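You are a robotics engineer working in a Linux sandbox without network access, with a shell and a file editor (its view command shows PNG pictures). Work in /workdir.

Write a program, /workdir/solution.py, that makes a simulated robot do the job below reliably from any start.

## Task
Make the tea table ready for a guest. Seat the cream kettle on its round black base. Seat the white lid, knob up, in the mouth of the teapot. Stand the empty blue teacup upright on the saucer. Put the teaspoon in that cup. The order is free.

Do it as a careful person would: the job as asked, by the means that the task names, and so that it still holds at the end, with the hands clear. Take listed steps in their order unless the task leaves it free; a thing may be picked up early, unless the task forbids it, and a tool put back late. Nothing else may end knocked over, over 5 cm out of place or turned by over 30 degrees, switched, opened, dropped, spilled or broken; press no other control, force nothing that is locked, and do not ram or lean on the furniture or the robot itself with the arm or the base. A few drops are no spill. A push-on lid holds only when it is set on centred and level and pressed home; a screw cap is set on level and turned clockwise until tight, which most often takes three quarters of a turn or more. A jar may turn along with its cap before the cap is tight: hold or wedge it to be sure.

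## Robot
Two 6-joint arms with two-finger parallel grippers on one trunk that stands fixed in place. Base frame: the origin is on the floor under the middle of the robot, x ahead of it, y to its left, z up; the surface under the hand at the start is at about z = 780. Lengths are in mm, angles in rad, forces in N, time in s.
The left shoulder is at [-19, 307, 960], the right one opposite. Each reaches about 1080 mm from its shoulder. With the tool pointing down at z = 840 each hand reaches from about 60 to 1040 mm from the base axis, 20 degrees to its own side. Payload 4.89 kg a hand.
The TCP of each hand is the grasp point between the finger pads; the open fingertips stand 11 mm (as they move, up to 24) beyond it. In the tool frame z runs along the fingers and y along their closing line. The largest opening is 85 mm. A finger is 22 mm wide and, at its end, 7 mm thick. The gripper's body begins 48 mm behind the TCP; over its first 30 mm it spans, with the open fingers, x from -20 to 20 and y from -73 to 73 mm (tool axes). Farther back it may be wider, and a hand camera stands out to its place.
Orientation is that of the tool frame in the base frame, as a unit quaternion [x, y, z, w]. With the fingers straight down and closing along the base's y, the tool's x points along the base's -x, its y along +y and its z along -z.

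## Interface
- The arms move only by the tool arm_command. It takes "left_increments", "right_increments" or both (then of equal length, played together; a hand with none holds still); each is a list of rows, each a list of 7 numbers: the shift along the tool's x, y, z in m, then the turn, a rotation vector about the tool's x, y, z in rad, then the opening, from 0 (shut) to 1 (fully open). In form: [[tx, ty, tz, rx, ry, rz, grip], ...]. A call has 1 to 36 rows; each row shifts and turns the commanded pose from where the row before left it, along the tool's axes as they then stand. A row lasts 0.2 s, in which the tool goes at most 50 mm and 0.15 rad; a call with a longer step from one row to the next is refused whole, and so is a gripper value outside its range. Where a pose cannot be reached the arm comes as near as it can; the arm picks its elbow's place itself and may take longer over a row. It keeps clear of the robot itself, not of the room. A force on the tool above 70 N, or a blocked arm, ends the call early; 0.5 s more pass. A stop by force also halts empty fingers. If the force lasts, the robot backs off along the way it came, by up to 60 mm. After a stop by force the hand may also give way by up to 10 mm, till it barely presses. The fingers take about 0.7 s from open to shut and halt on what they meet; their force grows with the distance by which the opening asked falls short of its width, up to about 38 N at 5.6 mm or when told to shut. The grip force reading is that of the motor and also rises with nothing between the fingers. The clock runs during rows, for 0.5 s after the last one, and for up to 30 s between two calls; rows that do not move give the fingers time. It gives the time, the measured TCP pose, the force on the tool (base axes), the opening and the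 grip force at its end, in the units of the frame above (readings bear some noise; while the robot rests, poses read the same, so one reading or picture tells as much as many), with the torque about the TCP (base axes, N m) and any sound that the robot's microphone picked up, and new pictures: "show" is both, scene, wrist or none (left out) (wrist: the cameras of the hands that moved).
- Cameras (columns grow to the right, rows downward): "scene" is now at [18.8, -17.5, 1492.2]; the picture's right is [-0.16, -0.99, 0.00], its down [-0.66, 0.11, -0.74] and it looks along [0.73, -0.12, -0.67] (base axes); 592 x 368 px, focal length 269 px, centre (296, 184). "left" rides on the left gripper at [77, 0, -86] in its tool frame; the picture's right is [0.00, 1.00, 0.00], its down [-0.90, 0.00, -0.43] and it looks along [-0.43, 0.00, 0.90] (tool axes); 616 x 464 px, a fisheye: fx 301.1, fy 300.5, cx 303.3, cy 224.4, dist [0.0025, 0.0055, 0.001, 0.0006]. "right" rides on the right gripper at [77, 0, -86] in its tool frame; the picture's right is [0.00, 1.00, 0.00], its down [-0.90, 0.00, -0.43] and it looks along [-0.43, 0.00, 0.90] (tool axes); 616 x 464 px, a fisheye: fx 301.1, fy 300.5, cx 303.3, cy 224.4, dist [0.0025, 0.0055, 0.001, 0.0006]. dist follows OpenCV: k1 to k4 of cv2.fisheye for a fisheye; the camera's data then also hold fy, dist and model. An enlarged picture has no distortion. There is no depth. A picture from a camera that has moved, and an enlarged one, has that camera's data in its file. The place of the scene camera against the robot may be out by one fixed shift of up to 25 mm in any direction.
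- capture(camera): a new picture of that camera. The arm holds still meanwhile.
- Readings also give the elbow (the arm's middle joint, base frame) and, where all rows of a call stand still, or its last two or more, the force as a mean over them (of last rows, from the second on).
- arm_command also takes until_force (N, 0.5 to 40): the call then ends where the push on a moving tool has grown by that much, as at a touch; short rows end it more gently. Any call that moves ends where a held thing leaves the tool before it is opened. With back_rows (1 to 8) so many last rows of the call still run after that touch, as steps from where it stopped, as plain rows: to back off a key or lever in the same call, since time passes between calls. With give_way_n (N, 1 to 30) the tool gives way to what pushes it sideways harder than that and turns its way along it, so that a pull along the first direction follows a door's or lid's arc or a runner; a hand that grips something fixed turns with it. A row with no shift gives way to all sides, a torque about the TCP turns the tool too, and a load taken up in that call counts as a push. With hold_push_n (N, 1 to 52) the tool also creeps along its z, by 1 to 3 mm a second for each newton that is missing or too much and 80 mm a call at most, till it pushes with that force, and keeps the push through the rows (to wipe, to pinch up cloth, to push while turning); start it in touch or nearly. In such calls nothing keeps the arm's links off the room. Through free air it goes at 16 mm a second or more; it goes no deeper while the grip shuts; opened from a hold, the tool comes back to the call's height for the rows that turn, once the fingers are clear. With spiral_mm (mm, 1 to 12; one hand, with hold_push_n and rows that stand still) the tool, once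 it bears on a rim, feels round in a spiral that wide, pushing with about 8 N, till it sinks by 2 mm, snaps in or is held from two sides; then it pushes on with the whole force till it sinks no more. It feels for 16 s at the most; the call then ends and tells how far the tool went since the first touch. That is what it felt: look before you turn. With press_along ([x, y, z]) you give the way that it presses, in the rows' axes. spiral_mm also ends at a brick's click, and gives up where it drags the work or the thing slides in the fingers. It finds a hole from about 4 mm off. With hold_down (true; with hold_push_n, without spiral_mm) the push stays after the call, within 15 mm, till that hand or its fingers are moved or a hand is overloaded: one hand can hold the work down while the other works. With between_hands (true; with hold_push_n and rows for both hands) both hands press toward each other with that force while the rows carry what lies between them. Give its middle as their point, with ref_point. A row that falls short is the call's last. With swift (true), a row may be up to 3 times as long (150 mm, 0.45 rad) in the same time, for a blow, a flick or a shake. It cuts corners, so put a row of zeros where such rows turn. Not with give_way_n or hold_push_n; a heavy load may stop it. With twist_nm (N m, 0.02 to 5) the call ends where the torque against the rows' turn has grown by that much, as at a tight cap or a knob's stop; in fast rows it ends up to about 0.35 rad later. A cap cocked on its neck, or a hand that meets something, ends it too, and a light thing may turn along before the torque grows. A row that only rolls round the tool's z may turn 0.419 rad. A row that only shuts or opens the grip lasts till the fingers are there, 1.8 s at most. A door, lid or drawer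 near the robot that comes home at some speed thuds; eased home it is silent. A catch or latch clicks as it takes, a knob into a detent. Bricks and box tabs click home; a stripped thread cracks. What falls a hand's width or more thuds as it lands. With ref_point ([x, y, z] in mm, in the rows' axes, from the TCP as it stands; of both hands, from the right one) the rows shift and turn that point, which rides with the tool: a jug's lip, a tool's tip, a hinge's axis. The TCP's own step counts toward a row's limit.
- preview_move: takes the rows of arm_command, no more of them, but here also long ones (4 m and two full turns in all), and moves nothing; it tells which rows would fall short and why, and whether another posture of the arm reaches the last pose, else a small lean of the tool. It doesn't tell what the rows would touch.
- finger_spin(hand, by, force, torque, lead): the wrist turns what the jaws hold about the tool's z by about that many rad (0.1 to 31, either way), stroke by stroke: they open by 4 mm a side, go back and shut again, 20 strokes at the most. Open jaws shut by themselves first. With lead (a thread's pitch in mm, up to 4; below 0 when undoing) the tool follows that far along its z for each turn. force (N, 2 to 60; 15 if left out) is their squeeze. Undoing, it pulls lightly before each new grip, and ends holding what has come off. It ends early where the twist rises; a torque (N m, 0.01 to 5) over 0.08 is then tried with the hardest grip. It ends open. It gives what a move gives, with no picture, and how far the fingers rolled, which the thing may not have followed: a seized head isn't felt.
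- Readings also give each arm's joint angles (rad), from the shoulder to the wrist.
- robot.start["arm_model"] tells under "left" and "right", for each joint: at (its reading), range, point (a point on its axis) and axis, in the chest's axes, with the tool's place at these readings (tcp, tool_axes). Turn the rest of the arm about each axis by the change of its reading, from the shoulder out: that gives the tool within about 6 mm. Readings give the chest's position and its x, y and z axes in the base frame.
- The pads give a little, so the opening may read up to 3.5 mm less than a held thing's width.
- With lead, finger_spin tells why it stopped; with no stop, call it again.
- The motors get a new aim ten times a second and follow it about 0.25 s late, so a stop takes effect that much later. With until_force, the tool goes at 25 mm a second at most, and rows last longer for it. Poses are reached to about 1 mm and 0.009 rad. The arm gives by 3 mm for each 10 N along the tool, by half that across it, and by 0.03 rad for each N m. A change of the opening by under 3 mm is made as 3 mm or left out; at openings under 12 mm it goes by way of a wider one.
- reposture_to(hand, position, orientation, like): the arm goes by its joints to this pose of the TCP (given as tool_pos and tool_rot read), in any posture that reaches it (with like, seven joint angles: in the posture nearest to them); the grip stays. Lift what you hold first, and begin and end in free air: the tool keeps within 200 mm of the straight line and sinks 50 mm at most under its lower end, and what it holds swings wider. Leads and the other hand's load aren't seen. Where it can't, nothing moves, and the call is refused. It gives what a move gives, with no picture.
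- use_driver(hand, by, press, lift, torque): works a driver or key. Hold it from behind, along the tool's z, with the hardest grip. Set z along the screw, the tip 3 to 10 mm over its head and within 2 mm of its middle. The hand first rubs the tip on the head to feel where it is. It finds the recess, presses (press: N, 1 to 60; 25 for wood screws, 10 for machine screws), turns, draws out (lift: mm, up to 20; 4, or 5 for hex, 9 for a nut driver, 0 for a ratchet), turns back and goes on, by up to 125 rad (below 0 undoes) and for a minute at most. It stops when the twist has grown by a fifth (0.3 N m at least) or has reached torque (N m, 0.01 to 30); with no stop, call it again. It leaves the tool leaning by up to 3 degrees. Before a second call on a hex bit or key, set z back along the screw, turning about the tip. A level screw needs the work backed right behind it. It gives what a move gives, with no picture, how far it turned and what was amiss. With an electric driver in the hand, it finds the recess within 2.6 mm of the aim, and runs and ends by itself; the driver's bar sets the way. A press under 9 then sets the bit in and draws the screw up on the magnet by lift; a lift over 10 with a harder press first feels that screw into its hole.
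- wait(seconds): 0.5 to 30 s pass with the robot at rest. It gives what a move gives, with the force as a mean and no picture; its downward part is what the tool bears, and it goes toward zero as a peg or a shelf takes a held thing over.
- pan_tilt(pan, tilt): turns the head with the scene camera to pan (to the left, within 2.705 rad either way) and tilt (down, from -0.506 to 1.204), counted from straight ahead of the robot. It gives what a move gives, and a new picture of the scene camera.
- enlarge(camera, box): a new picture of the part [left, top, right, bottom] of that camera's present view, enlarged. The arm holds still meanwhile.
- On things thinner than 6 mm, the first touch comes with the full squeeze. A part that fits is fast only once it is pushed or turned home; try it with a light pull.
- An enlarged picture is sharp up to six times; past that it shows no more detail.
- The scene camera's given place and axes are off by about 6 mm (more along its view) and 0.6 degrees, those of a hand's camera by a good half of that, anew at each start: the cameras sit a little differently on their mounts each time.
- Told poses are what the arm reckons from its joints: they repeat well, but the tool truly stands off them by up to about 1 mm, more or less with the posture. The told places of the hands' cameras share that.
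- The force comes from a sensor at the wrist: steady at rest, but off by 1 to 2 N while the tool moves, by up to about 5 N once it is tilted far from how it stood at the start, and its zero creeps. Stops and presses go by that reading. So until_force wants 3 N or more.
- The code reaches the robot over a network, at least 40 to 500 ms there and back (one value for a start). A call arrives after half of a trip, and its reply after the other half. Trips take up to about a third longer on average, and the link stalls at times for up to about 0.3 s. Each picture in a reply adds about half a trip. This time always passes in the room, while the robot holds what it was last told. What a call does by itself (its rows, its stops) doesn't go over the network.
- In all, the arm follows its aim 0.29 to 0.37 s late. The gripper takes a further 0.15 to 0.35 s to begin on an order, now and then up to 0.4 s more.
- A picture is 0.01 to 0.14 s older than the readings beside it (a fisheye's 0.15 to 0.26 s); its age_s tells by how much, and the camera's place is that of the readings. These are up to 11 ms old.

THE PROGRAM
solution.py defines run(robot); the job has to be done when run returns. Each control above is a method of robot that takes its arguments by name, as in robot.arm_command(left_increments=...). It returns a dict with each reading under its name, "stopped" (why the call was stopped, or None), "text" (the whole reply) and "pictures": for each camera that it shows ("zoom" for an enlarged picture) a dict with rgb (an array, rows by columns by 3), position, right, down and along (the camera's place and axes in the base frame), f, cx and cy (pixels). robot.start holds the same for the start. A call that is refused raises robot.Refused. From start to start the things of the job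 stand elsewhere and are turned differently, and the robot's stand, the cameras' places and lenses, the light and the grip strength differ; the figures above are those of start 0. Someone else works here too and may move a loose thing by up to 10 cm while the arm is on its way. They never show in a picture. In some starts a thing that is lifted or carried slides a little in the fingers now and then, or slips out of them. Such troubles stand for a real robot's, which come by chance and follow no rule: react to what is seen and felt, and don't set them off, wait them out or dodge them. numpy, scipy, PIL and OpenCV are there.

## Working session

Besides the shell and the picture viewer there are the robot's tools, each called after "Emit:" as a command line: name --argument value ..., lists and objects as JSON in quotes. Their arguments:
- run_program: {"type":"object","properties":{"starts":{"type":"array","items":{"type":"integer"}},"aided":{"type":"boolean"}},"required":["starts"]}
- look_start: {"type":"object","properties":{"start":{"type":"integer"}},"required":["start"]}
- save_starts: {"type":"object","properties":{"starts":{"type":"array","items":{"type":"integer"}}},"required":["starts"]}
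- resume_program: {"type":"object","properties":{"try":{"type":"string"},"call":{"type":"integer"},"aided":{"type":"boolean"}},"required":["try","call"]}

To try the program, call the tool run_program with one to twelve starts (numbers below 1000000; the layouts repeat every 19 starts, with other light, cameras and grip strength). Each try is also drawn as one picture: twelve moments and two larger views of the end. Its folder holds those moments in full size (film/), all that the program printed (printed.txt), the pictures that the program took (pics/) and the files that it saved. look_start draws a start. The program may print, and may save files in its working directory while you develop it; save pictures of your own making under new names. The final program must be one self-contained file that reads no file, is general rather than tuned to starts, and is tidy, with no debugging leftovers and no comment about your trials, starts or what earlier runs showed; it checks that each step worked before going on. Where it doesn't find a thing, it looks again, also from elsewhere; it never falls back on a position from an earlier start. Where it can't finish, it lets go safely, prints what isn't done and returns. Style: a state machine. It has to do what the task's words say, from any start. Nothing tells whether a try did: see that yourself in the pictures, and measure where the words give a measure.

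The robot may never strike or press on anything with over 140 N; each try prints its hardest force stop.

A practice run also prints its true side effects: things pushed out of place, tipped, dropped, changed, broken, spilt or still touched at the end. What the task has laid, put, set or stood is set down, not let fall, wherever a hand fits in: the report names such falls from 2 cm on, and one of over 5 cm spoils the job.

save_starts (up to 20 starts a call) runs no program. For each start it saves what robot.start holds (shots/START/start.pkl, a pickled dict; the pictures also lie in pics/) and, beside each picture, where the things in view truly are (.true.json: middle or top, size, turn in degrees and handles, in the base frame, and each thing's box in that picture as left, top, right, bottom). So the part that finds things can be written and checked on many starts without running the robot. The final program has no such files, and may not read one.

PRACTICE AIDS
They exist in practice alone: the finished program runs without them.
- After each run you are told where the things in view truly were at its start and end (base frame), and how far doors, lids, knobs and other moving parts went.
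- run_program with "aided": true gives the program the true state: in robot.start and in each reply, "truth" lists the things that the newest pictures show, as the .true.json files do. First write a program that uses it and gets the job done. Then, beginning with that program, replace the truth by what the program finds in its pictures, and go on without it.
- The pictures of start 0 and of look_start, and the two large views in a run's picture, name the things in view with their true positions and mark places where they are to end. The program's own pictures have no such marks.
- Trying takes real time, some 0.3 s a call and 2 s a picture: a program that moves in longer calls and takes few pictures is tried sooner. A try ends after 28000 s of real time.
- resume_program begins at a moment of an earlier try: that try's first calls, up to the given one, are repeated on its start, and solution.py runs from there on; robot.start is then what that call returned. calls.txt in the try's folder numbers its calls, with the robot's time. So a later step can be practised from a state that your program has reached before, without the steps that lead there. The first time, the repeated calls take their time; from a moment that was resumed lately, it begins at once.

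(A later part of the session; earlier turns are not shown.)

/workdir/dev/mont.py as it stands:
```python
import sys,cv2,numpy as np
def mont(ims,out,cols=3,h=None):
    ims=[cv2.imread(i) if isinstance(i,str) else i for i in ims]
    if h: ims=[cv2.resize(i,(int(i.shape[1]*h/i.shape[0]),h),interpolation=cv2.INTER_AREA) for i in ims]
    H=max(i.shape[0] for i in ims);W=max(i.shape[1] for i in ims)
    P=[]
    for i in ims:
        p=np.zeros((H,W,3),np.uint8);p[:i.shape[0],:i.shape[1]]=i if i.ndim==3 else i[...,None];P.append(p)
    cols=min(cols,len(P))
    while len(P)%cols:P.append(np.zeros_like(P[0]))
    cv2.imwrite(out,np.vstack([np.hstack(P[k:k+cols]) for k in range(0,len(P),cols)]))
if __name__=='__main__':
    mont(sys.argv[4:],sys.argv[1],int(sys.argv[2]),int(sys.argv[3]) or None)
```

Emit:
run_program --starts '[300,301,302,303,304,305,306,307,308,309]'

```text
start 300: the program ran to its end; ended at 376 s after 191 calls; force stops 0; side effects: none; picture: runs/029_start300/film.png
truly, at the start (base frame, mm): kettle middle [905.0, -558.0, 938.0], turned -70.0 degrees; kettle base middle [1090.0, -280.0, 851.0], turned -48.0 degrees; teapot lid middle [780.0, -394.0, 860.0], turned -144.0 degrees; teapot middle [917.0, -39.0, 899.0], turned -41.0 degrees; floral teacup middle [678.0, -317.0, 868.0], turned 57.0 degrees; floral saucer middle [419.0, -85.0, 849.0], turned -108.0 degrees; teaspoon middle [643.0, -194.0, 847.0], turned -142.0 degrees; floral teacup middle [599.0, 75.0, 868.0], turned 45.0 degrees; milk jug middle [705.0, 153.0, 890.0], turned 45.0 degrees; Q key middle [419.0, -654.0, 841.0], slid to -0.0 (shut 0.0, open 6.0)
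truly, at the end (base frame, mm): kettle middle [1059.0, -273.0, 954.0], turned 164.0 degrees; kettle base middle [1090.0, -280.0, 851.0], turned -48.0 degrees; teapot lid middle [920.0, -41.0, 969.0], turned -146.0 degrees; teapot middle [917.0, -39.0, 899.0], turned -41.0 degrees; floral teacup middle [421.0, -74.0, 873.0], turned 78.0 degrees; floral saucer middle [419.0, -85.0, 849.0], turned -108.0 degrees; teaspoon middle [446.0, -66.0, 896.0], turned -146.0 degrees; floral teacup middle [916.0, -637.0, 1448.0], turned -136.0 degrees; floral teacup middle [599.0, 75.0, 868.0], turned 45.0 degrees; tea tin middle [805.0, -745.0, 1471.0], turned -134.0 degrees; milk jug middle [705.0, 153.0, 890.0], turned 45.0 degrees
truly, parts that move: Q key slides from 0 (shut) to 6 (open) mm: -0 at the start, -0 to -0 on the way, -0 at the end; kettle lid turns from 0 (shut) to 82 (open) degrees: -0 at the start, -0 to -0 on the way, -0 at the end; kettle switch turns from 0 (shut) to 14 (open) degrees: -0 at the start, -0 to -0 on the way, 0 at the end; A key slides from 0 (shut) to 6 (open) mm: -0 at the start, -0 to -0 on the way, -0 at the end; W key slides from 0 (shut) to 6 (open) mm: -0 at the start, -0 to -0 on the way, -0 at the end; Z key slides from 0 (shut) to 6 (open) mm: -0 at the start, -0 to -0 on the way, -0 at the end; S key slides from 0 (shut) to 6 (open) mm: -0 at the start, -0 to -0 on the way, -0 at the end; E key slides from 0 (shut) to 6 (open) mm: -0 at the start, -0 to -0 on the way, -0 at the end

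start 301: the program ran to its end; ended at 538 s after 288 calls; force stops 0; side effects: none; picture: runs/029_start301/film.png
truly, at the start (base frame, mm): kettle middle [861.0, -500.0, 938.0], turned -35.0 degrees; kettle base middle [1115.0, -274.0, 851.0], turned 110.0 degrees; teapot lid middle [800.0, -233.0, 860.0], turned -22.0 degrees; teapot middle [806.0, -6.0, 899.0], turned -54.0 degrees; floral teacup middle [595.0, -298.0, 868.0], turned 94.0 degrees; floral saucer middle [602.0, -74.0, 849.0], turned 136.0 degrees; teaspoon middle [701.0, -178.0, 847.0], turned 45.0 degrees; floral teacup middle [526.0, 56.0, 868.0], turned 45.0 degrees; milk jug middle [632.0, 134.0, 890.0], turned 45.0 degrees; kettle lid middle [838.0, -483.0, 1039.0], turned to -0.0 degrees (shut 0.0, open 82.0)
truly, at the end (base frame, mm): kettle middle [1084.0, -282.0, 954.0], turned -165.0 degrees; kettle base middle [1115.0, -274.0, 851.0], turned 110.0 degrees; teapot lid middle [808.0, -10.0, 969.0], turned -17.0 degrees; teapot middle [806.0, -6.0, 899.0], turned -54.0 degrees; floral teacup middle [598.0, -64.0, 873.0], turned 107.0 degrees; floral saucer middle [602.0, -74.0, 849.0], turned 136.0 degrees; teaspoon middle [580.0, -100.0, 897.0], turned 46.0 degrees; floral teacup middle [916.0, -637.0, 1448.0], turned -136.0 degrees; floral teacup middle [526.0, 56.0, 868.0], turned 45.0 degrees; milk jug middle [632.0, 134.0, 890.0], turned 45.0 degrees; tea tin middle [805.0, -745.0, 1471.0], turned -134.0 degrees
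truly, parts that move: kettle lid turns from 0 (shut) to 82 (open) degrees: -0 at the start, -0 to -0 on the way, -0 at the end; kettle switch turns from 0 (shut) to 14 (open) degrees: -0 at the start, -0 to -0 on the way, 0 at the end; Q key slides from 0 (shut) to 6 (open) mm: -0 at the start, -0 to -0 on the way, -0 at the end; A key slides from 0 (shut) to 6 (open) mm: -0 at the start, -0 to -0 on the way, -0 at the end; Z key slides from 0 (shut) to 6 (open) mm: -0 at the start, -0 to -0 on the way, -0 at the end; W key slides from 0 (shut) to 6 (open) mm: -0 at the start, -0 to -0 on the way, -0 at the end; S key slides from 0 (shut) to 6 (open) mm: -0 at the start, -0 to -0 on the way, -0 at the end; X key slides from 0 (shut) to 6 (open) mm: -0 at the start, -0 to -0 on the way, -0 at the end
turn: the fingers caught on something as they left
grasp: the fingers missed the spoon
grasp: the fingers missed the spoon

start 302: the program ran to its end; ended at 377 s after 213 calls; force stops 0; side effects: none; picture: runs/029_start302/film.png
truly, at the start (base frame, mm): kettle middle [972.0, -550.0, 938.0], turned 43.0 degrees; kettle base middle [1117.0, -294.0, 851.0], turned -127.0 degrees; teapot lid middle [906.0, -243.0, 860.0], turned -12.0 degrees; teapot middle [961.0, -83.0, 899.0], turned 135.0 degrees; floral teacup middle [650.0, -339.0, 868.0], turned -149.0 degrees; floral saucer middle [548.0, -203.0, 849.0], turned -56.0 degrees; teaspoon middle [672.0, -39.0, 847.0], turned 127.0 degrees; Q key middle [419.0, -654.0, 841.0], slid to -0.0 (shut 0.0, open 6.0); W key middle [404.0, -669.0, 841.0], slid to -0.0 (shut 0.0, open 6.0); A key middle [397.0, -644.0, 833.0], slid to -0.0 (shut 0.0, open 6.0); E key middle [389.0, -684.0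, 841.0], slid to -0.0 (shut 0.0, open 6.0); S key middle [382.0, -658.0, 833.0], slid to -0.0 (shut 0.0, open 6.0); Z key middle [375.0, -633.0, 825.0], slid to -0.0 (shut 0.0, open 6.0); D key middle [368.0, -673.0, 833.0], slid to -0.0 (shut 0.0, open 6.0); R key middle [375.0, -699.0, 841.0], slid to -0.0 (shut 0.0, open 6.0); X key middle [360.0, -648.0, 825.0], slid to -0.0 (shut 0.0, open 6.0)
truly, at the end (base frame, mm): kettle middle [1085.0, -287.0, 954.0], turned 165.0 degrees; kettle base middle [1117.0, -294.0, 851.0], turned -127.0 degrees; teapot lid middle [958.0, -80.0, 969.0], turned -12.0 degrees; teapot middle [961.0, -83.0, 899.0], turned 135.0 degrees; floral teacup middle [538.0, -211.0, 873.0], turned -149.0 degrees; floral saucer middle [548.0, -203.0, 849.0], turned -56.0 degrees; teaspoon middle [572.0, -228.0, 896.0], turned 137.0 degrees; floral teacup middle [916.0, -637.0, 1448.0], turned -136.0 degrees; floral teacup middle [603.0, 80.0, 868.0], turned 45.0 degrees; tea tin middle [805.0, -745.0, 1471.0], turned -134.0 degrees; milk jug middle [709.0, 157.0, 890.0], turned 45.0 degrees
truly, parts that move: Q key slides from 0 (shut) to 6 (open) mm: -0 at the start, -0 to -0 on the way, -0 at the end; W key slides from 0 (shut) to 6 (open) mm: -0 at the start, -0 to -0 on the way, -0 at the end; A key slides from 0 (shut) to 6 (open) mm: -0 at the start, -0 to -0 on the way, -0 at the end; E key slides from 0 (shut) to 6 (open) mm: -0 at the start, -0 to -0 on the way, -0 at the end; S key slides from 0 (shut) to 6 (open) mm: -0 at the start, -0 to -0 on the way, -0 at the end; Z key slides from 0 (shut) to 6 (open) mm: -0 at the start, -0 to -0 on the way, -0 at the end; D key slides from 0 (shut) to 6 (open) mm: -0 at the start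, -0 to -0 on the way, -0 at the end; R key slides from 0 (shut) to 6 (open) mm: -0 at the start, -0 to -0 on the way, -0 at the end
carry: the kettle is not seen in the fingers

start 303: the program ran to its end; ended at 351 s after 197 calls; force stops 0; side effects: none; picture: runs/029_start303/film.png
truly, at the start (base frame, mm): kettle middle [889.0, -574.0, 938.0], turned 156.0 degrees; kettle base middle [1044.0, -338.0, 851.0], turned -166.0 degrees; teapot lid middle [839.0, -218.0, 860.0], turned 64.0 degrees; teapot middle [885.0, -8.0, 899.0], turned 137.0 degrees; floral teacup middle [796.0, -386.0, 868.0], turned 136.0 degrees; floral saucer middle [503.0, -83.0, 849.0], turned 57.0 degrees; teaspoon middle [771.0, -163.0, 847.0], turned 45.0 degrees; kettle lid middle [914.0, -586.0, 1039.0], turned to -0.0 degrees (shut 0.0, open 82.0); floral teacup middle [595.0, 72.0, 868.0], turned 45.0 degrees; Q key middle [419.0, -654.0, 841.0], slid to -0.0 (shut 0.0, open 6.0); kettle switch middle [907.0, -476.0, 862.0], turned to -0.0 degrees (shut 0.0, open 14.0); A key middle [397.0, -643.0, 833.0], slid to -0.0 (shut 0.0, open 6.0); W key middle [404.0, -669.0, 841.0], slid to -0.0 (shut 0.0, open 6.0); Z key middle [375.0, -633.0, 825.0], slid to -0.0 (shut 0.0, open 6.0); S key middle [383.0, -658.0, 833.0], slid to -0.0 (shut 0.0, open 6.0); E key middle [390.0, -684.0, 841.0], slid to -0.0 (shut 0.0, open 6.0)
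truly, at the end (base frame, mm): kettle middle [1016.0, -322.0, 954.0], turned 150.0 degrees; kettle base middle [1044.0, -338.0, 851.0], turned -166.0 degrees; teapot lid middle [885.0, -6.0, 969.0], turned 67.0 degrees; teapot middle [885.0, -8.0, 899.0], turned 137.0 degrees; floral teacup middle [496.0, -73.0, 873.0], turned 136.0 degrees; floral saucer middle [503.0, -83.0, 849.0], turned 57.0 degrees; teaspoon middle [481.0, -105.0, 896.0], turned 47.0 degrees; floral teacup middle [916.0, -637.0, 1448.0], turned -136.0 degrees; floral teacup middle [595.0, 72.0, 868.0], turned 45.0 degrees; tea tin middle [805.0, -745.0, 1471.0], turned -134.0 degrees; milk jug middle [701.0, 149.0, 890.0], turned 45.0 degrees
truly, parts that move: kettle lid turns from 0 (shut) to 82 (open) degrees: -0 at the start, -0 to -0 on the way, -0 at the end; Q key slides from 0 (shut) to 6 (open) mm: -0 at the start, -0 to -0 on the way, -0 at the end; kettle switch turns from 0 (shut) to 14 (open) degrees: -0 at the start, -0 to -0 on the way, 0 at the end; A key slides from 0 (shut) to 6 (open) mm: -0 at the start, -0 to -0 on the way, -0 at the end; W key slides from 0 (shut) to 6 (open) mm: -0 at the start, -0 to -0 on the way, -0 at the end; Z key slides from 0 (shut) to 6 (open) mm: -0 at the start, -0 to -0 on the way, -0 at the end; S key slides from 0 (shut) to 6 (open) mm: -0 at the start, -0 to -0 on the way, -0 at the end; E key slides from 0 (shut) to 6 (open) mm: -0 at the start, -0 to -0 on the way, -0 at the end
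carry: the kettle is not seen in the fingers

start 304: the program ran to its end; ended at 361 s after 193 calls; force stops 0; side effects: none; picture: runs/029_start304/film.png
truly, at the start (base frame, mm): kettle middle [961.0, -580.0, 938.0], turned 59.0 degrees; kettle base middle [1123.0, -339.0, 851.0], turned -91.0 degrees; teapot lid middle [724.0, -190.0, 860.0], turned 145.0 degrees; teapot middle [899.0, -72.0, 899.0], turned 112.0 degrees; floral teacup middle [767.0, -470.0, 868.0], turned -118.0 degrees; floral saucer middle [433.0, -113.0, 849.0], turned -110.0 degrees; teaspoon middle [644.0, -374.0, 847.0], turned 79.0 degrees; floral teacup middle [572.0, 49.0, 868.0], turned 45.0 degrees; milk jug middle [678.0, 126.0, 890.0], turned 45.0 degrees; Q key middle [419.0, -654.0, 841.0], slid to -0.0 (shut 0.0, open 6.0); A key middle [397.0, -643.0, 833.0], slid to -0.0 (shut 0.0, open 6.0); Z key middle [375.0, -633.0, 825.0], slid to -0.0 (shut 0.0, open 6.0); W key middle [404.0, -669.0, 841.0], slid to -0.0 (shut 0.0, open 6.0); S key middle [383.0, -658.0, 833.0], slid to -0.0 (shut 0.0, open 6.0); X key middle [361.0, -648.0, 825.0], slid to -0.0 (shut 0.0, open 6.0); E key middle [390.0, -684.0, 841.0], slid to -0.0 (shut 0.0, open 6.0)
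truly, at the end (base frame, mm): kettle middle [1091.0, -331.0, 954.0], turned 165.0 degrees; kettle base middle [1123.0, -339.0, 851.0], turned -91.0 degrees; teapot lid middle [897.0, -68.0, 969.0], turned 154.0 degrees; teapot middle [898.0, -72.0, 899.0], turned 112.0 degrees; floral teacup middle [429.0, -123.0, 873.0], turned -107.0 degrees; floral saucer middle [433.0, -113.0, 849.0], turned -110.0 degrees; teaspoon middle [447.0, -143.0, 896.0], turned 117.0 degrees; floral teacup middle [572.0, 49.0, 868.0], turned 45.0 degrees; tea tin middle [805.0, -745.0, 1471.0], turned -134.0 degrees; milk jug middle [678.0, 126.0, 890.0], turned 45.0 degrees
truly, parts that move: Q key slides from 0 (shut) to 6 (open) mm: -0 at the start, -0 to -0 on the way, -0 at the end; A key slides from 0 (shut) to 6 (open) mm: -0 at the start, -0 to -0 on the way, -0 at the end; Z key slides from 0 (shut) to 6 (open) mm: -0 at the start, -0 to -0 on the way, -0 at the end; W key slides from 0 (shut) to 6 (open) mm: -0 at the start, -0 to -0 on the way, -0 at the end; S key slides from 0 (shut) to 6 (open) mm: -0 at the start, -0 to -0 on the way, -0 at the end; X key slides from 0 (shut) to 6 (open) mm: -0 at the start, -0 to -0 on the way, -0 at the end; E key slides from 0 (shut) to 6 (open) mm: -0 at the start, -0 to -0 on the way, -0 at the end; D key slides from 0 (shut) to 6 (open) mm: -0 at the start, -0 to -0 on the way, -0 at the end

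start 305: the program ran to its end; ended at 393 s after 204 calls; force stops 0; side effects: none; picture: runs/029_start305/film.png
truly, at the start (base frame, mm): kettle middle [935.0, -606.0, 938.0], turned -115.0 degrees; kettle base middle [1021.0, -284.0, 851.0], turned -164.0 degrees; teapot lid middle [802.0, -395.0, 860.0], turned 116.0 degrees; teapot middle [780.0, 26.0, 899.0], turned -60.0 degrees; floral teacup middle [663.0, -334.0, 868.0], turned -46.0 degrees; floral saucer middle [467.0, -166.0, 849.0], turned 104.0 degrees; teaspoon middle [723.0, -207.0, 847.0], turned 131.0 degrees; floral teacup middle [510.0, 73.0, 868.0], turned 45.0 degrees; Q key middle [419.0, -654.0, 841.0], slid to -0.0 (shut 0.0, open 6.0); A key middle [397.0, -644.0, 833.0], slid to -0.0 (shut 0.0, open 6.0); W key middle [404.0, -669.0, 841.0], slid to -0.0 (shut 0.0, open 6.0); Z key middle [375.0, -633.0, 825.0], slid to -0.0 (shut 0.0, open 6.0); S key middle [382.0, -658.0, 833.0], slid to -0.0 (shut 0.0, open 6.0); E key middle [389.0, -684.0, 841.0], slid to -0.0 (shut 0.0, open 6.0); X key middle [360.0, -648.0, 825.0], slid to -0.0 (shut 0.0, open 6.0); D key middle [368.0, -673.0, 833.0], slid to -0.0 (shut 0.0, open 6.0)
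truly, at the end (base frame, mm): kettle middle [988.0, -285.0, 954.0], turned 180.0 degrees; kettle base middle [1021.0, -284.0, 851.0], turned -164.0 degrees; teapot lid middle [785.0, 22.0, 969.0], turned 117.0 degrees; teapot middle [780.0, 26.0, 899.0], turned -59.0 degrees; floral teacup middle [473.0, -173.0, 873.0], turned -47.0 degrees; floral saucer middle [467.0, -166.0, 849.0], turned 104.0 degrees; teaspoon middle [498.0, -168.0, 896.0], turned 177.0 degrees; floral teacup middle [510.0, 73.0, 868.0], turned 45.0 degrees; floral teacup middle [916.0, -637.0, 1448.0], turned -136.0 degrees; milk jug middle [615.0, 150.0, 890.0], turned 45.0 degrees; tea tin middle [805.0, -745.0, 1471.0], turned -134.0 degrees; kettle lid middle [1016.0, -286.0, 1055.0], turned to -0.0 degrees (shut 0.0, open 82.0)
truly, parts that move: Q key slides from 0 (shut) to 6 (open) mm: -0 at the start, -0 to -0 on the way, -0 at the end; A key slides from 0 (shut) to 6 (open) mm: -0 at the start, -0 to -0 on the way, -0 at the end; W key slides from 0 (shut) to 6 (open) mm: -0 at the start, -0 to -0 on the way, -0 at the end; Z key slides from 0 (shut) to 6 (open) mm: -0 at the start, -0 to -0 on the way, -0 at the end; S key slides from 0 (shut) to 6 (open) mm: -0 at the start, -0 to -0 on the way, -0 at the end; E key slides from 0 (shut) to 6 (open) mm: -0 at the start, -0 to -0 on the way, -0 at the end; X key slides from 0 (shut) to 6 (open) mm: -0 at the start, -0 to -0 on the way, -0 at the end; D key slides from 0 (shut) to 6 (open) mm: -0 at the start, -0 to -0 on the way, -0 at the end
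grasp: the fingers met something on their way

start 306: the program ran to its end; ended at 373 s after 206 calls; force stops 0; side effects: none; picture: runs/029_start306/film.png
truly, at the start (base frame, mm): kettle middle [913.0, -587.0, 938.0], turned 45.0 degrees; kettle base middle [1085.0, -294.0, 851.0], turned 27.0 degrees; teapot lid middle [853.0, -427.0, 860.0], turned -159.0 degrees; teapot middle [927.0, -116.0, 899.0], turned -144.0 degrees; floral teacup middle [667.0, -358.0, 868.0], turned -136.0 degrees; floral saucer middle [547.0, -185.0, 849.0], turned 49.0 degrees; teaspoon middle [735.0, -284.0, 847.0], turned 146.0 degrees; floral teacup middle [520.0, -3.0, 868.0], turned 45.0 degrees; milk jug middle [626.0, 74.0, 890.0], turned 45.0 degrees; Q key middle [419.0, -654.0, 841.0], slid to -0.0 (shut 0.0, open 6.0); A key middle [397.0, -644.0, 833.0], slid to -0.0 (shut 0.0, open 6.0); kettle lid middle [893.0, -607.0, 1039.0], turned to -0.0 degrees (shut 0.0, open 82.0); W key middle [404.0, -669.0, 841.0], slid to -0.0 (shut 0.0, open 6.0); Z key middle [375.0, -633.0, 825.0], slid to -0.0 (shut 0.0, open 6.0); S key middle [382.0, -658.0, 833.0], slid to -0.0 (shut 0.0, open 6.0); E key middle [389.0, -684.0, 841.0], slid to -0.0 (shut 0.0, open 6.0)
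truly, at the end (base frame, mm): kettle middle [1054.0, -303.0, 954.0], turned -164.0 degrees; kettle base middle [1085.0, -294.0, 851.0], turned 27.0 degrees; teapot lid middle [925.0, -118.0, 969.0], turned -156.0 degrees; teapot middle [927.0, -116.0, 899.0], turned -144.0 degrees; floral teacup middle [537.0, -192.0, 873.0], turned -138.0 degrees; floral saucer middle [547.0, -185.0, 849.0], turned 49.0 degrees; teaspoon middle [576.0, -201.0, 896.0], turned 151.0 degrees; floral teacup middle [916.0, -637.0, 1448.0], turned -136.0 degrees; milk jug middle [626.0, 74.0, 890.0], turned 45.0 degrees; tea tin middle [805.0, -745.0, 1471.0], turned -134.0 degrees; floral teacup middle [520.0, -3.0, 868.0], turned 45.0 degrees
truly, parts that move: Q key slides from 0 (shut) to 6 (open) mm: -0 at the start, -0 to -0 on the way, -0 at the end; A key slides from 0 (shut) to 6 (open) mm: -0 at the start, -0 to -0 on the way, -0 at the end; kettle lid turns from 0 (shut) to 82 (open) degrees: -0 at the start, -0 to -0 on the way, -0 at the end; W key slides from 0 (shut) to 6 (open) mm: -0 at the start, -0 to -0 on the way, -0 at the end; Z key slides from 0 (shut) to 6 (open) mm: -0 at the start, -0 to -0 on the way, -0 at the end; S key slides from 0 (shut) to 6 (open) mm: -0 at the start, -0 to -0 on the way, -0 at the end; E key slides from 0 (shut) to 6 (open) mm: -0 at the start, -0 to -0 on the way, -0 at the end; kettle switch turns from 0 (shut) to 14 (open) degrees: -0 at the start, -0 to -0 on the way, 0 at the end
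grasp: the fingers missed the cup

start 307: the program ran to its end; ended at 484 s after 230 calls; force stops 0; side effects: none; picture: runs/029_start307/film.png
truly, at the start (base frame, mm): kettle middle [889.0, -516.0, 938.0], turned -156.0 degrees; kettle base middle [1137.0, -368.0, 851.0], turned 53.0 degrees; teapot lid middle [809.0, -267.0, 860.0], turned -120.0 degrees; teapot middle [956.0, -157.0, 899.0], turned 154.0 degrees; floral teacup middle [675.0, -347.0, 868.0], turned 25.0 degrees; floral saucer middle [530.0, -233.0, 849.0], turned 78.0 degrees; teaspoon middle [706.0, -86.0, 847.0], turned -33.0 degrees; floral teacup middle [582.0, 58.0, 868.0], turned 45.0 degrees; milk jug middle [688.0, 136.0, 890.0], turned 45.0 degrees; Q key middle [419.0, -654.0, 841.0], slid to -0.0 (shut 0.0, open 6.0); A key middle [397.0, -644.0, 833.0], slid to -0.0 (shut 0.0, open 6.0)
truly, at the end (base frame, mm): kettle middle [1106.0, -360.0, 954.0], turned 165.0 degrees; kettle base middle [1137.0, -368.0, 851.0], turned 53.0 degrees; teapot lid middle [954.0, -155.0, 969.0], turned -116.0 degrees; teapot middle [956.0, -157.0, 899.0], turned 154.0 degrees; floral teacup middle [540.0, -227.0, 873.0], turned 30.0 degrees; floral saucer middle [530.0, -233.0, 849.0], turned 78.0 degrees; teaspoon middle [501.0, -215.0, 896.0], turned -29.0 degrees; floral teacup middle [916.0, -637.0, 1448.0], turned -136.0 degrees; floral teacup middle [582.0, 58.0, 868.0], turned 45.0 degrees; tea tin middle [805.0, -745.0, 1471.0], turned -134.0 degrees; milk jug middle [688.0, 136.0, 890.0], turned 45.0 degrees
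truly, parts that move: Q key slides from 0 (shut) to 6 (open) mm: -0 at the start, -0 to -0 on the way, -0 at the end; A key slides from 0 (shut) to 6 (open) mm: -0 at the start, -0 to -0 on the way, -0 at the end; kettle lid turns from 0 (shut) to 82 (open) degrees: -0 at the start, -0 to -0 on the way, -0 at the end; kettle switch turns from 0 (shut) to 14 (open) degrees: -0 at the start, -0 to -0 on the way, 0 at the end; Z key slides from 0 (shut) to 6 (open) mm: -0 at the start, -0 to -0 on the way, -0 at the end; W key slides from 0 (shut) to 6 (open) mm: -0 at the start, -0 to -0 on the way, -0 at the end; S key slides from 0 (shut) to 6 (open) mm: -0 at the start, -0 to -0 on the way, -0 at the end; E key slides from 0 (shut) to 6 (open) mm: -0 at the start, -0 to -0 on the way, -0 at the end
set_down: the lid did not come down to its seat

start 308: the program ran to its end; ended at 447 s after 255 calls; force stops 0; side effects: none; picture: runs/029_start308/film.png
truly, at the start (base frame, mm): kettle middle [978.0, -524.0, 938.0], turned -158.0 degrees; kettle base middle [1076.0, -268.0, 851.0], turned -147.0 degrees; teapot lid middle [735.0, -238.0, 860.0], turned 130.0 degrees; teapot middle [806.0, -12.0, 899.0], turned -90.0 degrees; floral teacup middle [665.0, -390.0, 868.0], turned -11.0 degrees; floral saucer middle [567.0, -183.0, 849.0], turned -172.0 degrees; teaspoon middle [843.0, -371.0, 847.0], turned -26.0 degrees; floral teacup middle [611.0, 88.0, 868.0], turned 45.0 degrees; Q key middle [419.0, -654.0, 841.0], slid to -0.0 (shut 0.0, open 6.0); W key middle [404.0, -669.0, 841.0], slid to -0.0 (shut 0.0, open 6.0); A key middle [397.0, -644.0, 833.0], slid to -0.0 (shut 0.0, open 6.0); E key middle [389.0, -684.0, 841.0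], slid to -0.0 (shut 0.0, open 6.0); S key middle [382.0, -658.0, 833.0], slid to -0.0 (shut 0.0, open 6.0); Z key middle [375.0, -633.0, 825.0], slid to -0.0 (shut 0.0, open 6.0); typing card middle [420.0, -816.0, 902.0], its own corners [[457.0, -782.0, 864.0], [386.0, -853.0, 864.0], [383.0, -850.0, 939.0], [454.0, -779.0, 939.0]], 18% lying open; R key middle [375.0, -699.0, 841.0], slid to -0.0 (shut 0.0, open 6.0)
truly, at the end (base frame, mm): kettle middle [1043.0, -268.0, 954.0], turned -179.0 degrees; kettle base middle [1076.0, -268.0, 851.0], turned -147.0 degrees; teapot lid middle [806.0, -16.0, 969.0], turned 130.0 degrees; teapot middle [806.0, -12.0, 899.0], turned -90.0 degrees; floral teacup middle [578.0, -181.0, 873.0], turned 1.0 degrees; floral saucer middle [567.0, -183.0, 849.0], turned -172.0 degrees; yellow floral tea towel middle [383.0, 495.0, 1441.0], its own corners [[303.0, 527.0, 1331.0], [426.0, 439.0, 1323.0], [442.0, 448.0, 1336.0], [343.0, 542.0, 1327.0]], 18% lying open; floral teacup middle [916.0, -637.0, 1448.0], turned -136.0 degrees; floral teacup middle [611.0, 88.0, 868.0], turned 45.0 degrees; tea tin middle [805.0, -745.0, 1471.0], turned -134.0 degrees
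truly, parts that move: Q key slides from 0 (shut) to 6 (open) mm: -0 at the start, -0 to -0 on the way, -0 at the end; W key slides from 0 (shut) to 6 (open) mm: -0 at the start, -0 to -0 on the way, -0 at the end; A key slides from 0 (shut) to 6 (open) mm: -0 at the start, -0 to -0 on the way, -0 at the end; E key slides from 0 (shut) to 6 (open) mm: -0 at the start, -0 to -0 on the way, -0 at the end; S key slides from 0 (shut) to 6 (open) mm: -0 at the start, -0 to -0 on the way, -0 at the end; Z key slides from 0 (shut) to 6 (open) mm: -0 at the start, -0 to -0 on the way, -0 at the end; R key slides from 0 (shut) to 6 (open) mm: -0 at the start, -0 to -0 on the way, -0 at the end; kettle lid turns from 0 (shut) to 82 (open) degrees: -0 at the start, -0 to -0 on the way, -0 at the end
grasp: the fingers missed the cup
carry: a move was cut short (stopped in row 4 (right hand): the force on the tool changed by as much as was asked; the commanded pose now lies on the row's line, as far along as the tool got)
lift_over: a move was cut short (stopped in row 2 (right hand): the force on the tool changed by as much as was asked; the commanded pose now lies on the row's line, as far along as the tool got)

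start 309: the program ran to its end; ended at 380 s after 210 calls; force stops 0; side effects: none; picture: runs/029_start309/film.png
truly, at the start (base frame, mm): kettle middle [895.0, -533.0, 938.0], turned -99.0 degrees; kettle base middle [1136.0, -400.0, 851.0], turned -148.0 degrees; teapot lid middle [948.0, -186.0, 860.0], turned -174.0 degrees; teapot middle [817.0, 23.0, 899.0], turned 120.0 degrees; floral teacup middle [626.0, -336.0, 868.0], turned -142.0 degrees; floral saucer middle [608.0, -74.0, 849.0], turned -51.0 degrees; teaspoon middle [710.0, -187.0, 847.0], turned 45.0 degrees; floral teacup middle [534.0, 48.0, 868.0], turned 45.0 degrees; milk jug middle [640.0, 125.0, 890.0], turned 45.0 degrees; Q key middle [419.0, -654.0, 841.0], slid to -0.0 (shut 0.0, open 6.0); A key middle [397.0, -644.0, 833.0], slid to -0.0 (shut 0.0, open 6.0); Z key middle [375.0, -633.0, 825.0], slid to -0.0 (shut 0.0, open 6.0); W key middle [404.0, -669.0, 841.0], slid to -0.0 (shut 0.0, open 6.0); S key middle [382.0, -658.0, 833.0], slid to -0.0 (shut 0.0, open 6.0); X key middle [360.0, -648.0, 825.0], slid to -0.0 (shut 0.0, open 6.0); E key middle [389.0, -684.0, 841.0], slid to -0.0 (shut 0.0, open 6.0)
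truly, at the end (base frame, mm): kettle middle [1103.0, -392.0, 954.0], turned 164.0 degrees; kettle base middle [1136.0, -400.0, 851.0], turned -148.0 degrees; teapot lid middle [816.0, 27.0, 969.0], turned -174.0 degrees; teapot middle [817.0, 23.0, 899.0], turned 120.0 degrees; floral teacup middle [601.0, -83.0, 873.0], turned -130.0 degrees; floral saucer middle [608.0, -74.0, 849.0], turned -51.0 degrees; teaspoon middle [610.0, -108.0, 896.0], turned 94.0 degrees; floral teacup middle [916.0, -637.0, 1448.0], turned -136.0 degrees; floral teacup middle [534.0, 48.0, 868.0], turned 45.0 degrees; milk jug middle [640.0, 125.0, 890.0], turned 45.0 degrees; tea tin middle [805.0, -745.0, 1471.0], turned -134.0 degrees
truly, parts that move: Q key slides from 0 (shut) to 6 (open) mm: -0 at the start, -0 to -0 on the way, -0 at the end; A key slides from 0 (shut) to 6 (open) mm: -0 at the start, -0 to -0 on the way, -0 at the end; Z key slides from 0 (shut) to 6 (open) mm: -0 at the start, -0 to -0 on the way, -0 at the end; W key slides from 0 (shut) to 6 (open) mm: -0 at the start, -0 to -0 on the way, -0 at the end; S key slides from 0 (shut) to 6 (open) mm: -0 at the start, -0 to -0 on the way, -0 at the end; X key slides from 0 (shut) to 6 (open) mm: -0 at the start, -0 to -0 on the way, -0 at the end; E key slides from 0 (shut) to 6 (open) mm: -0 at the start, -0 to -0 on the way, -0 at the end; kettle lid turns from 0 (shut) to 82 (open) degrees: -0 at the start, -0 to -0 on the way, -0 at the end
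set_down: the cup has slid in the fingers
```

```bash
cd /workdir; for s in 300 301 302 303 304 305 306 307 308 309; do echo "== $s"; cut -c1-110 runs/029_start$s/printed.txt; done; ls runs/029_start301 runs/029_start301/film; cat dev/pics.py; python - <<'E'
from PIL import Image
print(Image.open('/workdir/runs/029_start301/film.png').size)
E
```

```text
== 300
== 301
turn: the fingers caught on something as they left
grasp: the fingers missed the spoon
grasp: the fingers missed the spoon
== 302
carry: the kettle is not seen in the fingers
== 303
carry: the kettle is not seen in the fingers
== 304
== 305
grasp: the fingers met something on their way
== 306
grasp: the fingers missed the cup
== 307
set_down: the lid did not come down to its seat
== 308
grasp: the fingers missed the cup
carry: a move was cut short (stopped in row 4 (right hand): the force on the tool changed by as much as was as
lift_over: a move was cut short (stopped in row 2 (right hand): the force on the tool changed by as much as wa
== 309
set_down: the cup has slid in the fingers
runs/029_start301:
calls.txt
film
film.png
pics
printed.txt
solution.py

runs/029_start301/film:
00_0s.png
01_23s.png
02_61s.png
03_78s.png
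04_105s.png
05_143s.png
06_183s.png
07_231s.png
08_295s.png
09_353s.png
10_454s.png
11_538s.png
"""montage of a run's zoom pictures between two times: python dev/pics.py 023_start112 t0 t1 [t0 t1 ...]"""
import sys,glob,cv2
from mont import mont
d='/workdir/runs/'+sys.argv[1];R=list(map(float,sys.argv[2:]))
calls=[l.split() for l in open(d+'/calls.txt') if 'enlarge' in l]
files=sorted(glob.glob(d+'/pics/*zoom.png'),key=lambda f:int(f.split('/')[-1].split('_')[0]));ims=[]
for c,f in zip(calls,files):
    if any(a<=float(c[1])<=b for a,b in zip(R[::2],R[1::2])):
        im=cv2.imread(f);s=min(320/im.shape[1],250/im.shape[0]);im=cv2.resize(im,None,fx=s,fy=s,interpolation=cv2.INTER_AREA);cv2.putText(im,f'#{c[0]} {c[1]}',(3,14),0,.5,(0,255,255),1);ims.append(im)
mont(ims,'/tmp/v1.png',4)
(1280, 1000)
```

View /workdir/runs/029_start301/film.png

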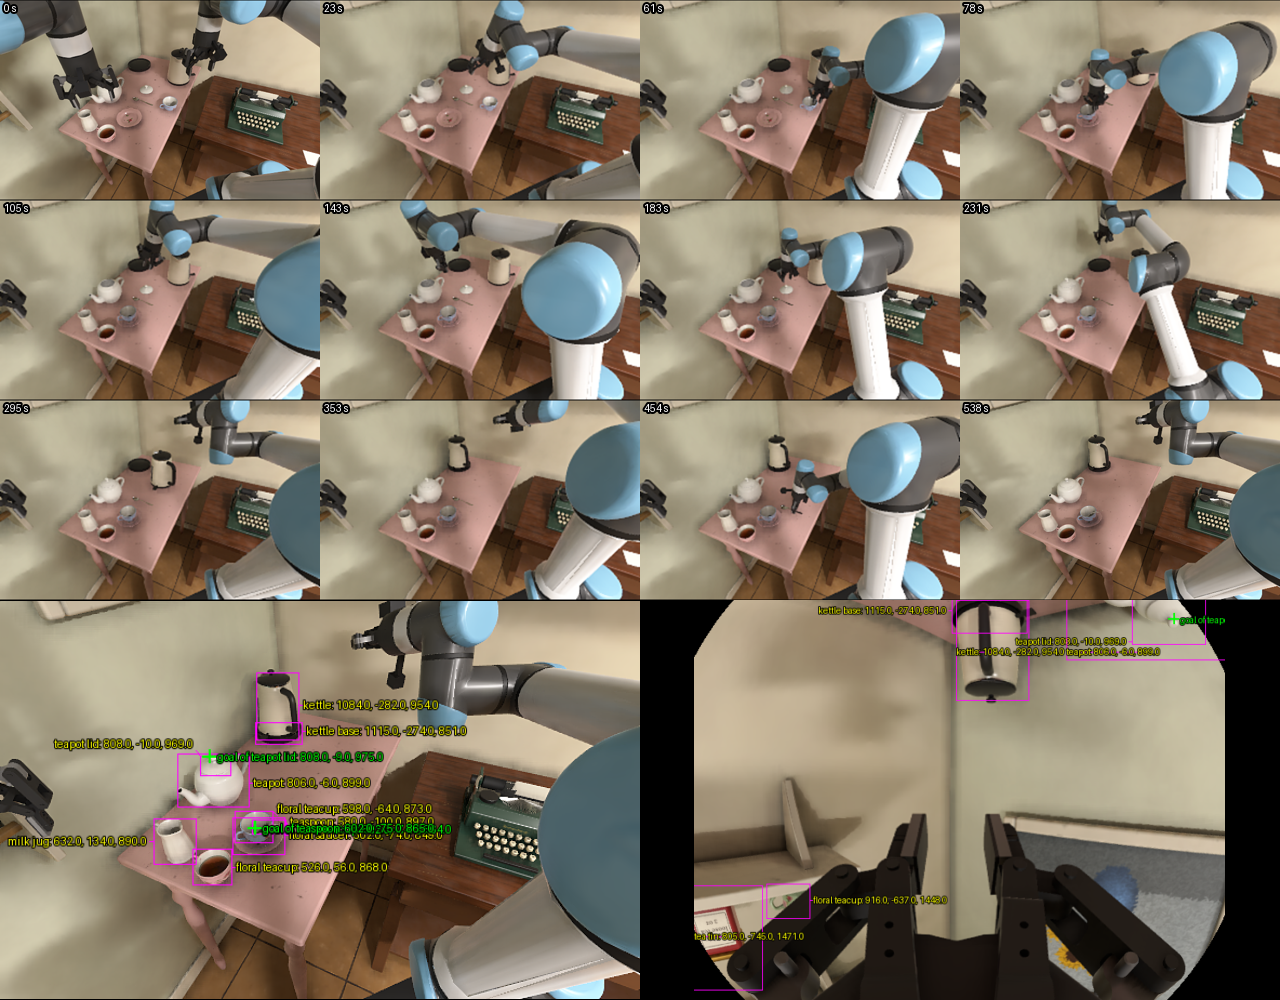

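```bash
cd /workdir/dev; python pics.py 029_start301 84 150 360 500; sed -n 1,5p ../runs/029_start301/calls.txt | cut -c1-200; awk '$2>84 && $2<150' ../runs/029_start301/calls.txt | cut -c1-100 | tr '\n' ';' | cut -c1-1500; ls ../runs/029_start301/pics | head
```

```text
1 2.8 s arm_command
2 5.7 s arm_command
3 6.8 s wait
4 6.9 s enlarge
5 10.7 s arm_command
51 84.4 s arm_command;52 87.5 s arm_command;53 89.6 s arm_command;54 90.7 s wait;55 90.8 s enlarge;56 93.1 s arm_command;57 94.2 s wait;58 94.3 s enlarge;59 98.1 s arm_command;60 99.2 s wait;61 99.3 s enlarge;62 105.1 s arm_command;63 106.2 s wait;64 106.3 s enlarge;65 109.9 s arm_command;66 111.0 s wait;67 111.1 s enlarge;68 113.3 s arm_command;69 114.4 s wait;70 114.5 s enlarge;71 116.7 s arm_command;72 117.8 s wait;73 117.9 s enlarge;74 120.1 s arm_command;75 121.2 s wait;76 121.3 s enlarge;77 130.9 s arm_command;78 132.0 s wait;79 132.1 s enlarge;80 135.9 s arm_command;81 137.0 s wait;82 137.1 s enlarge;83 142.9 s arm_command;84 144.0 s wait;85 144.1 s enlarge;86 147.7 s arm_command;87 148.8 s wait;88 148.9 s enlarge;
000_left.json
000_left.png
000_right.json
000_right.png
000_scene.json
000_scene.png
005_zoom.json
005_zoom.png
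009_zoom.json
009_zoom.png
```

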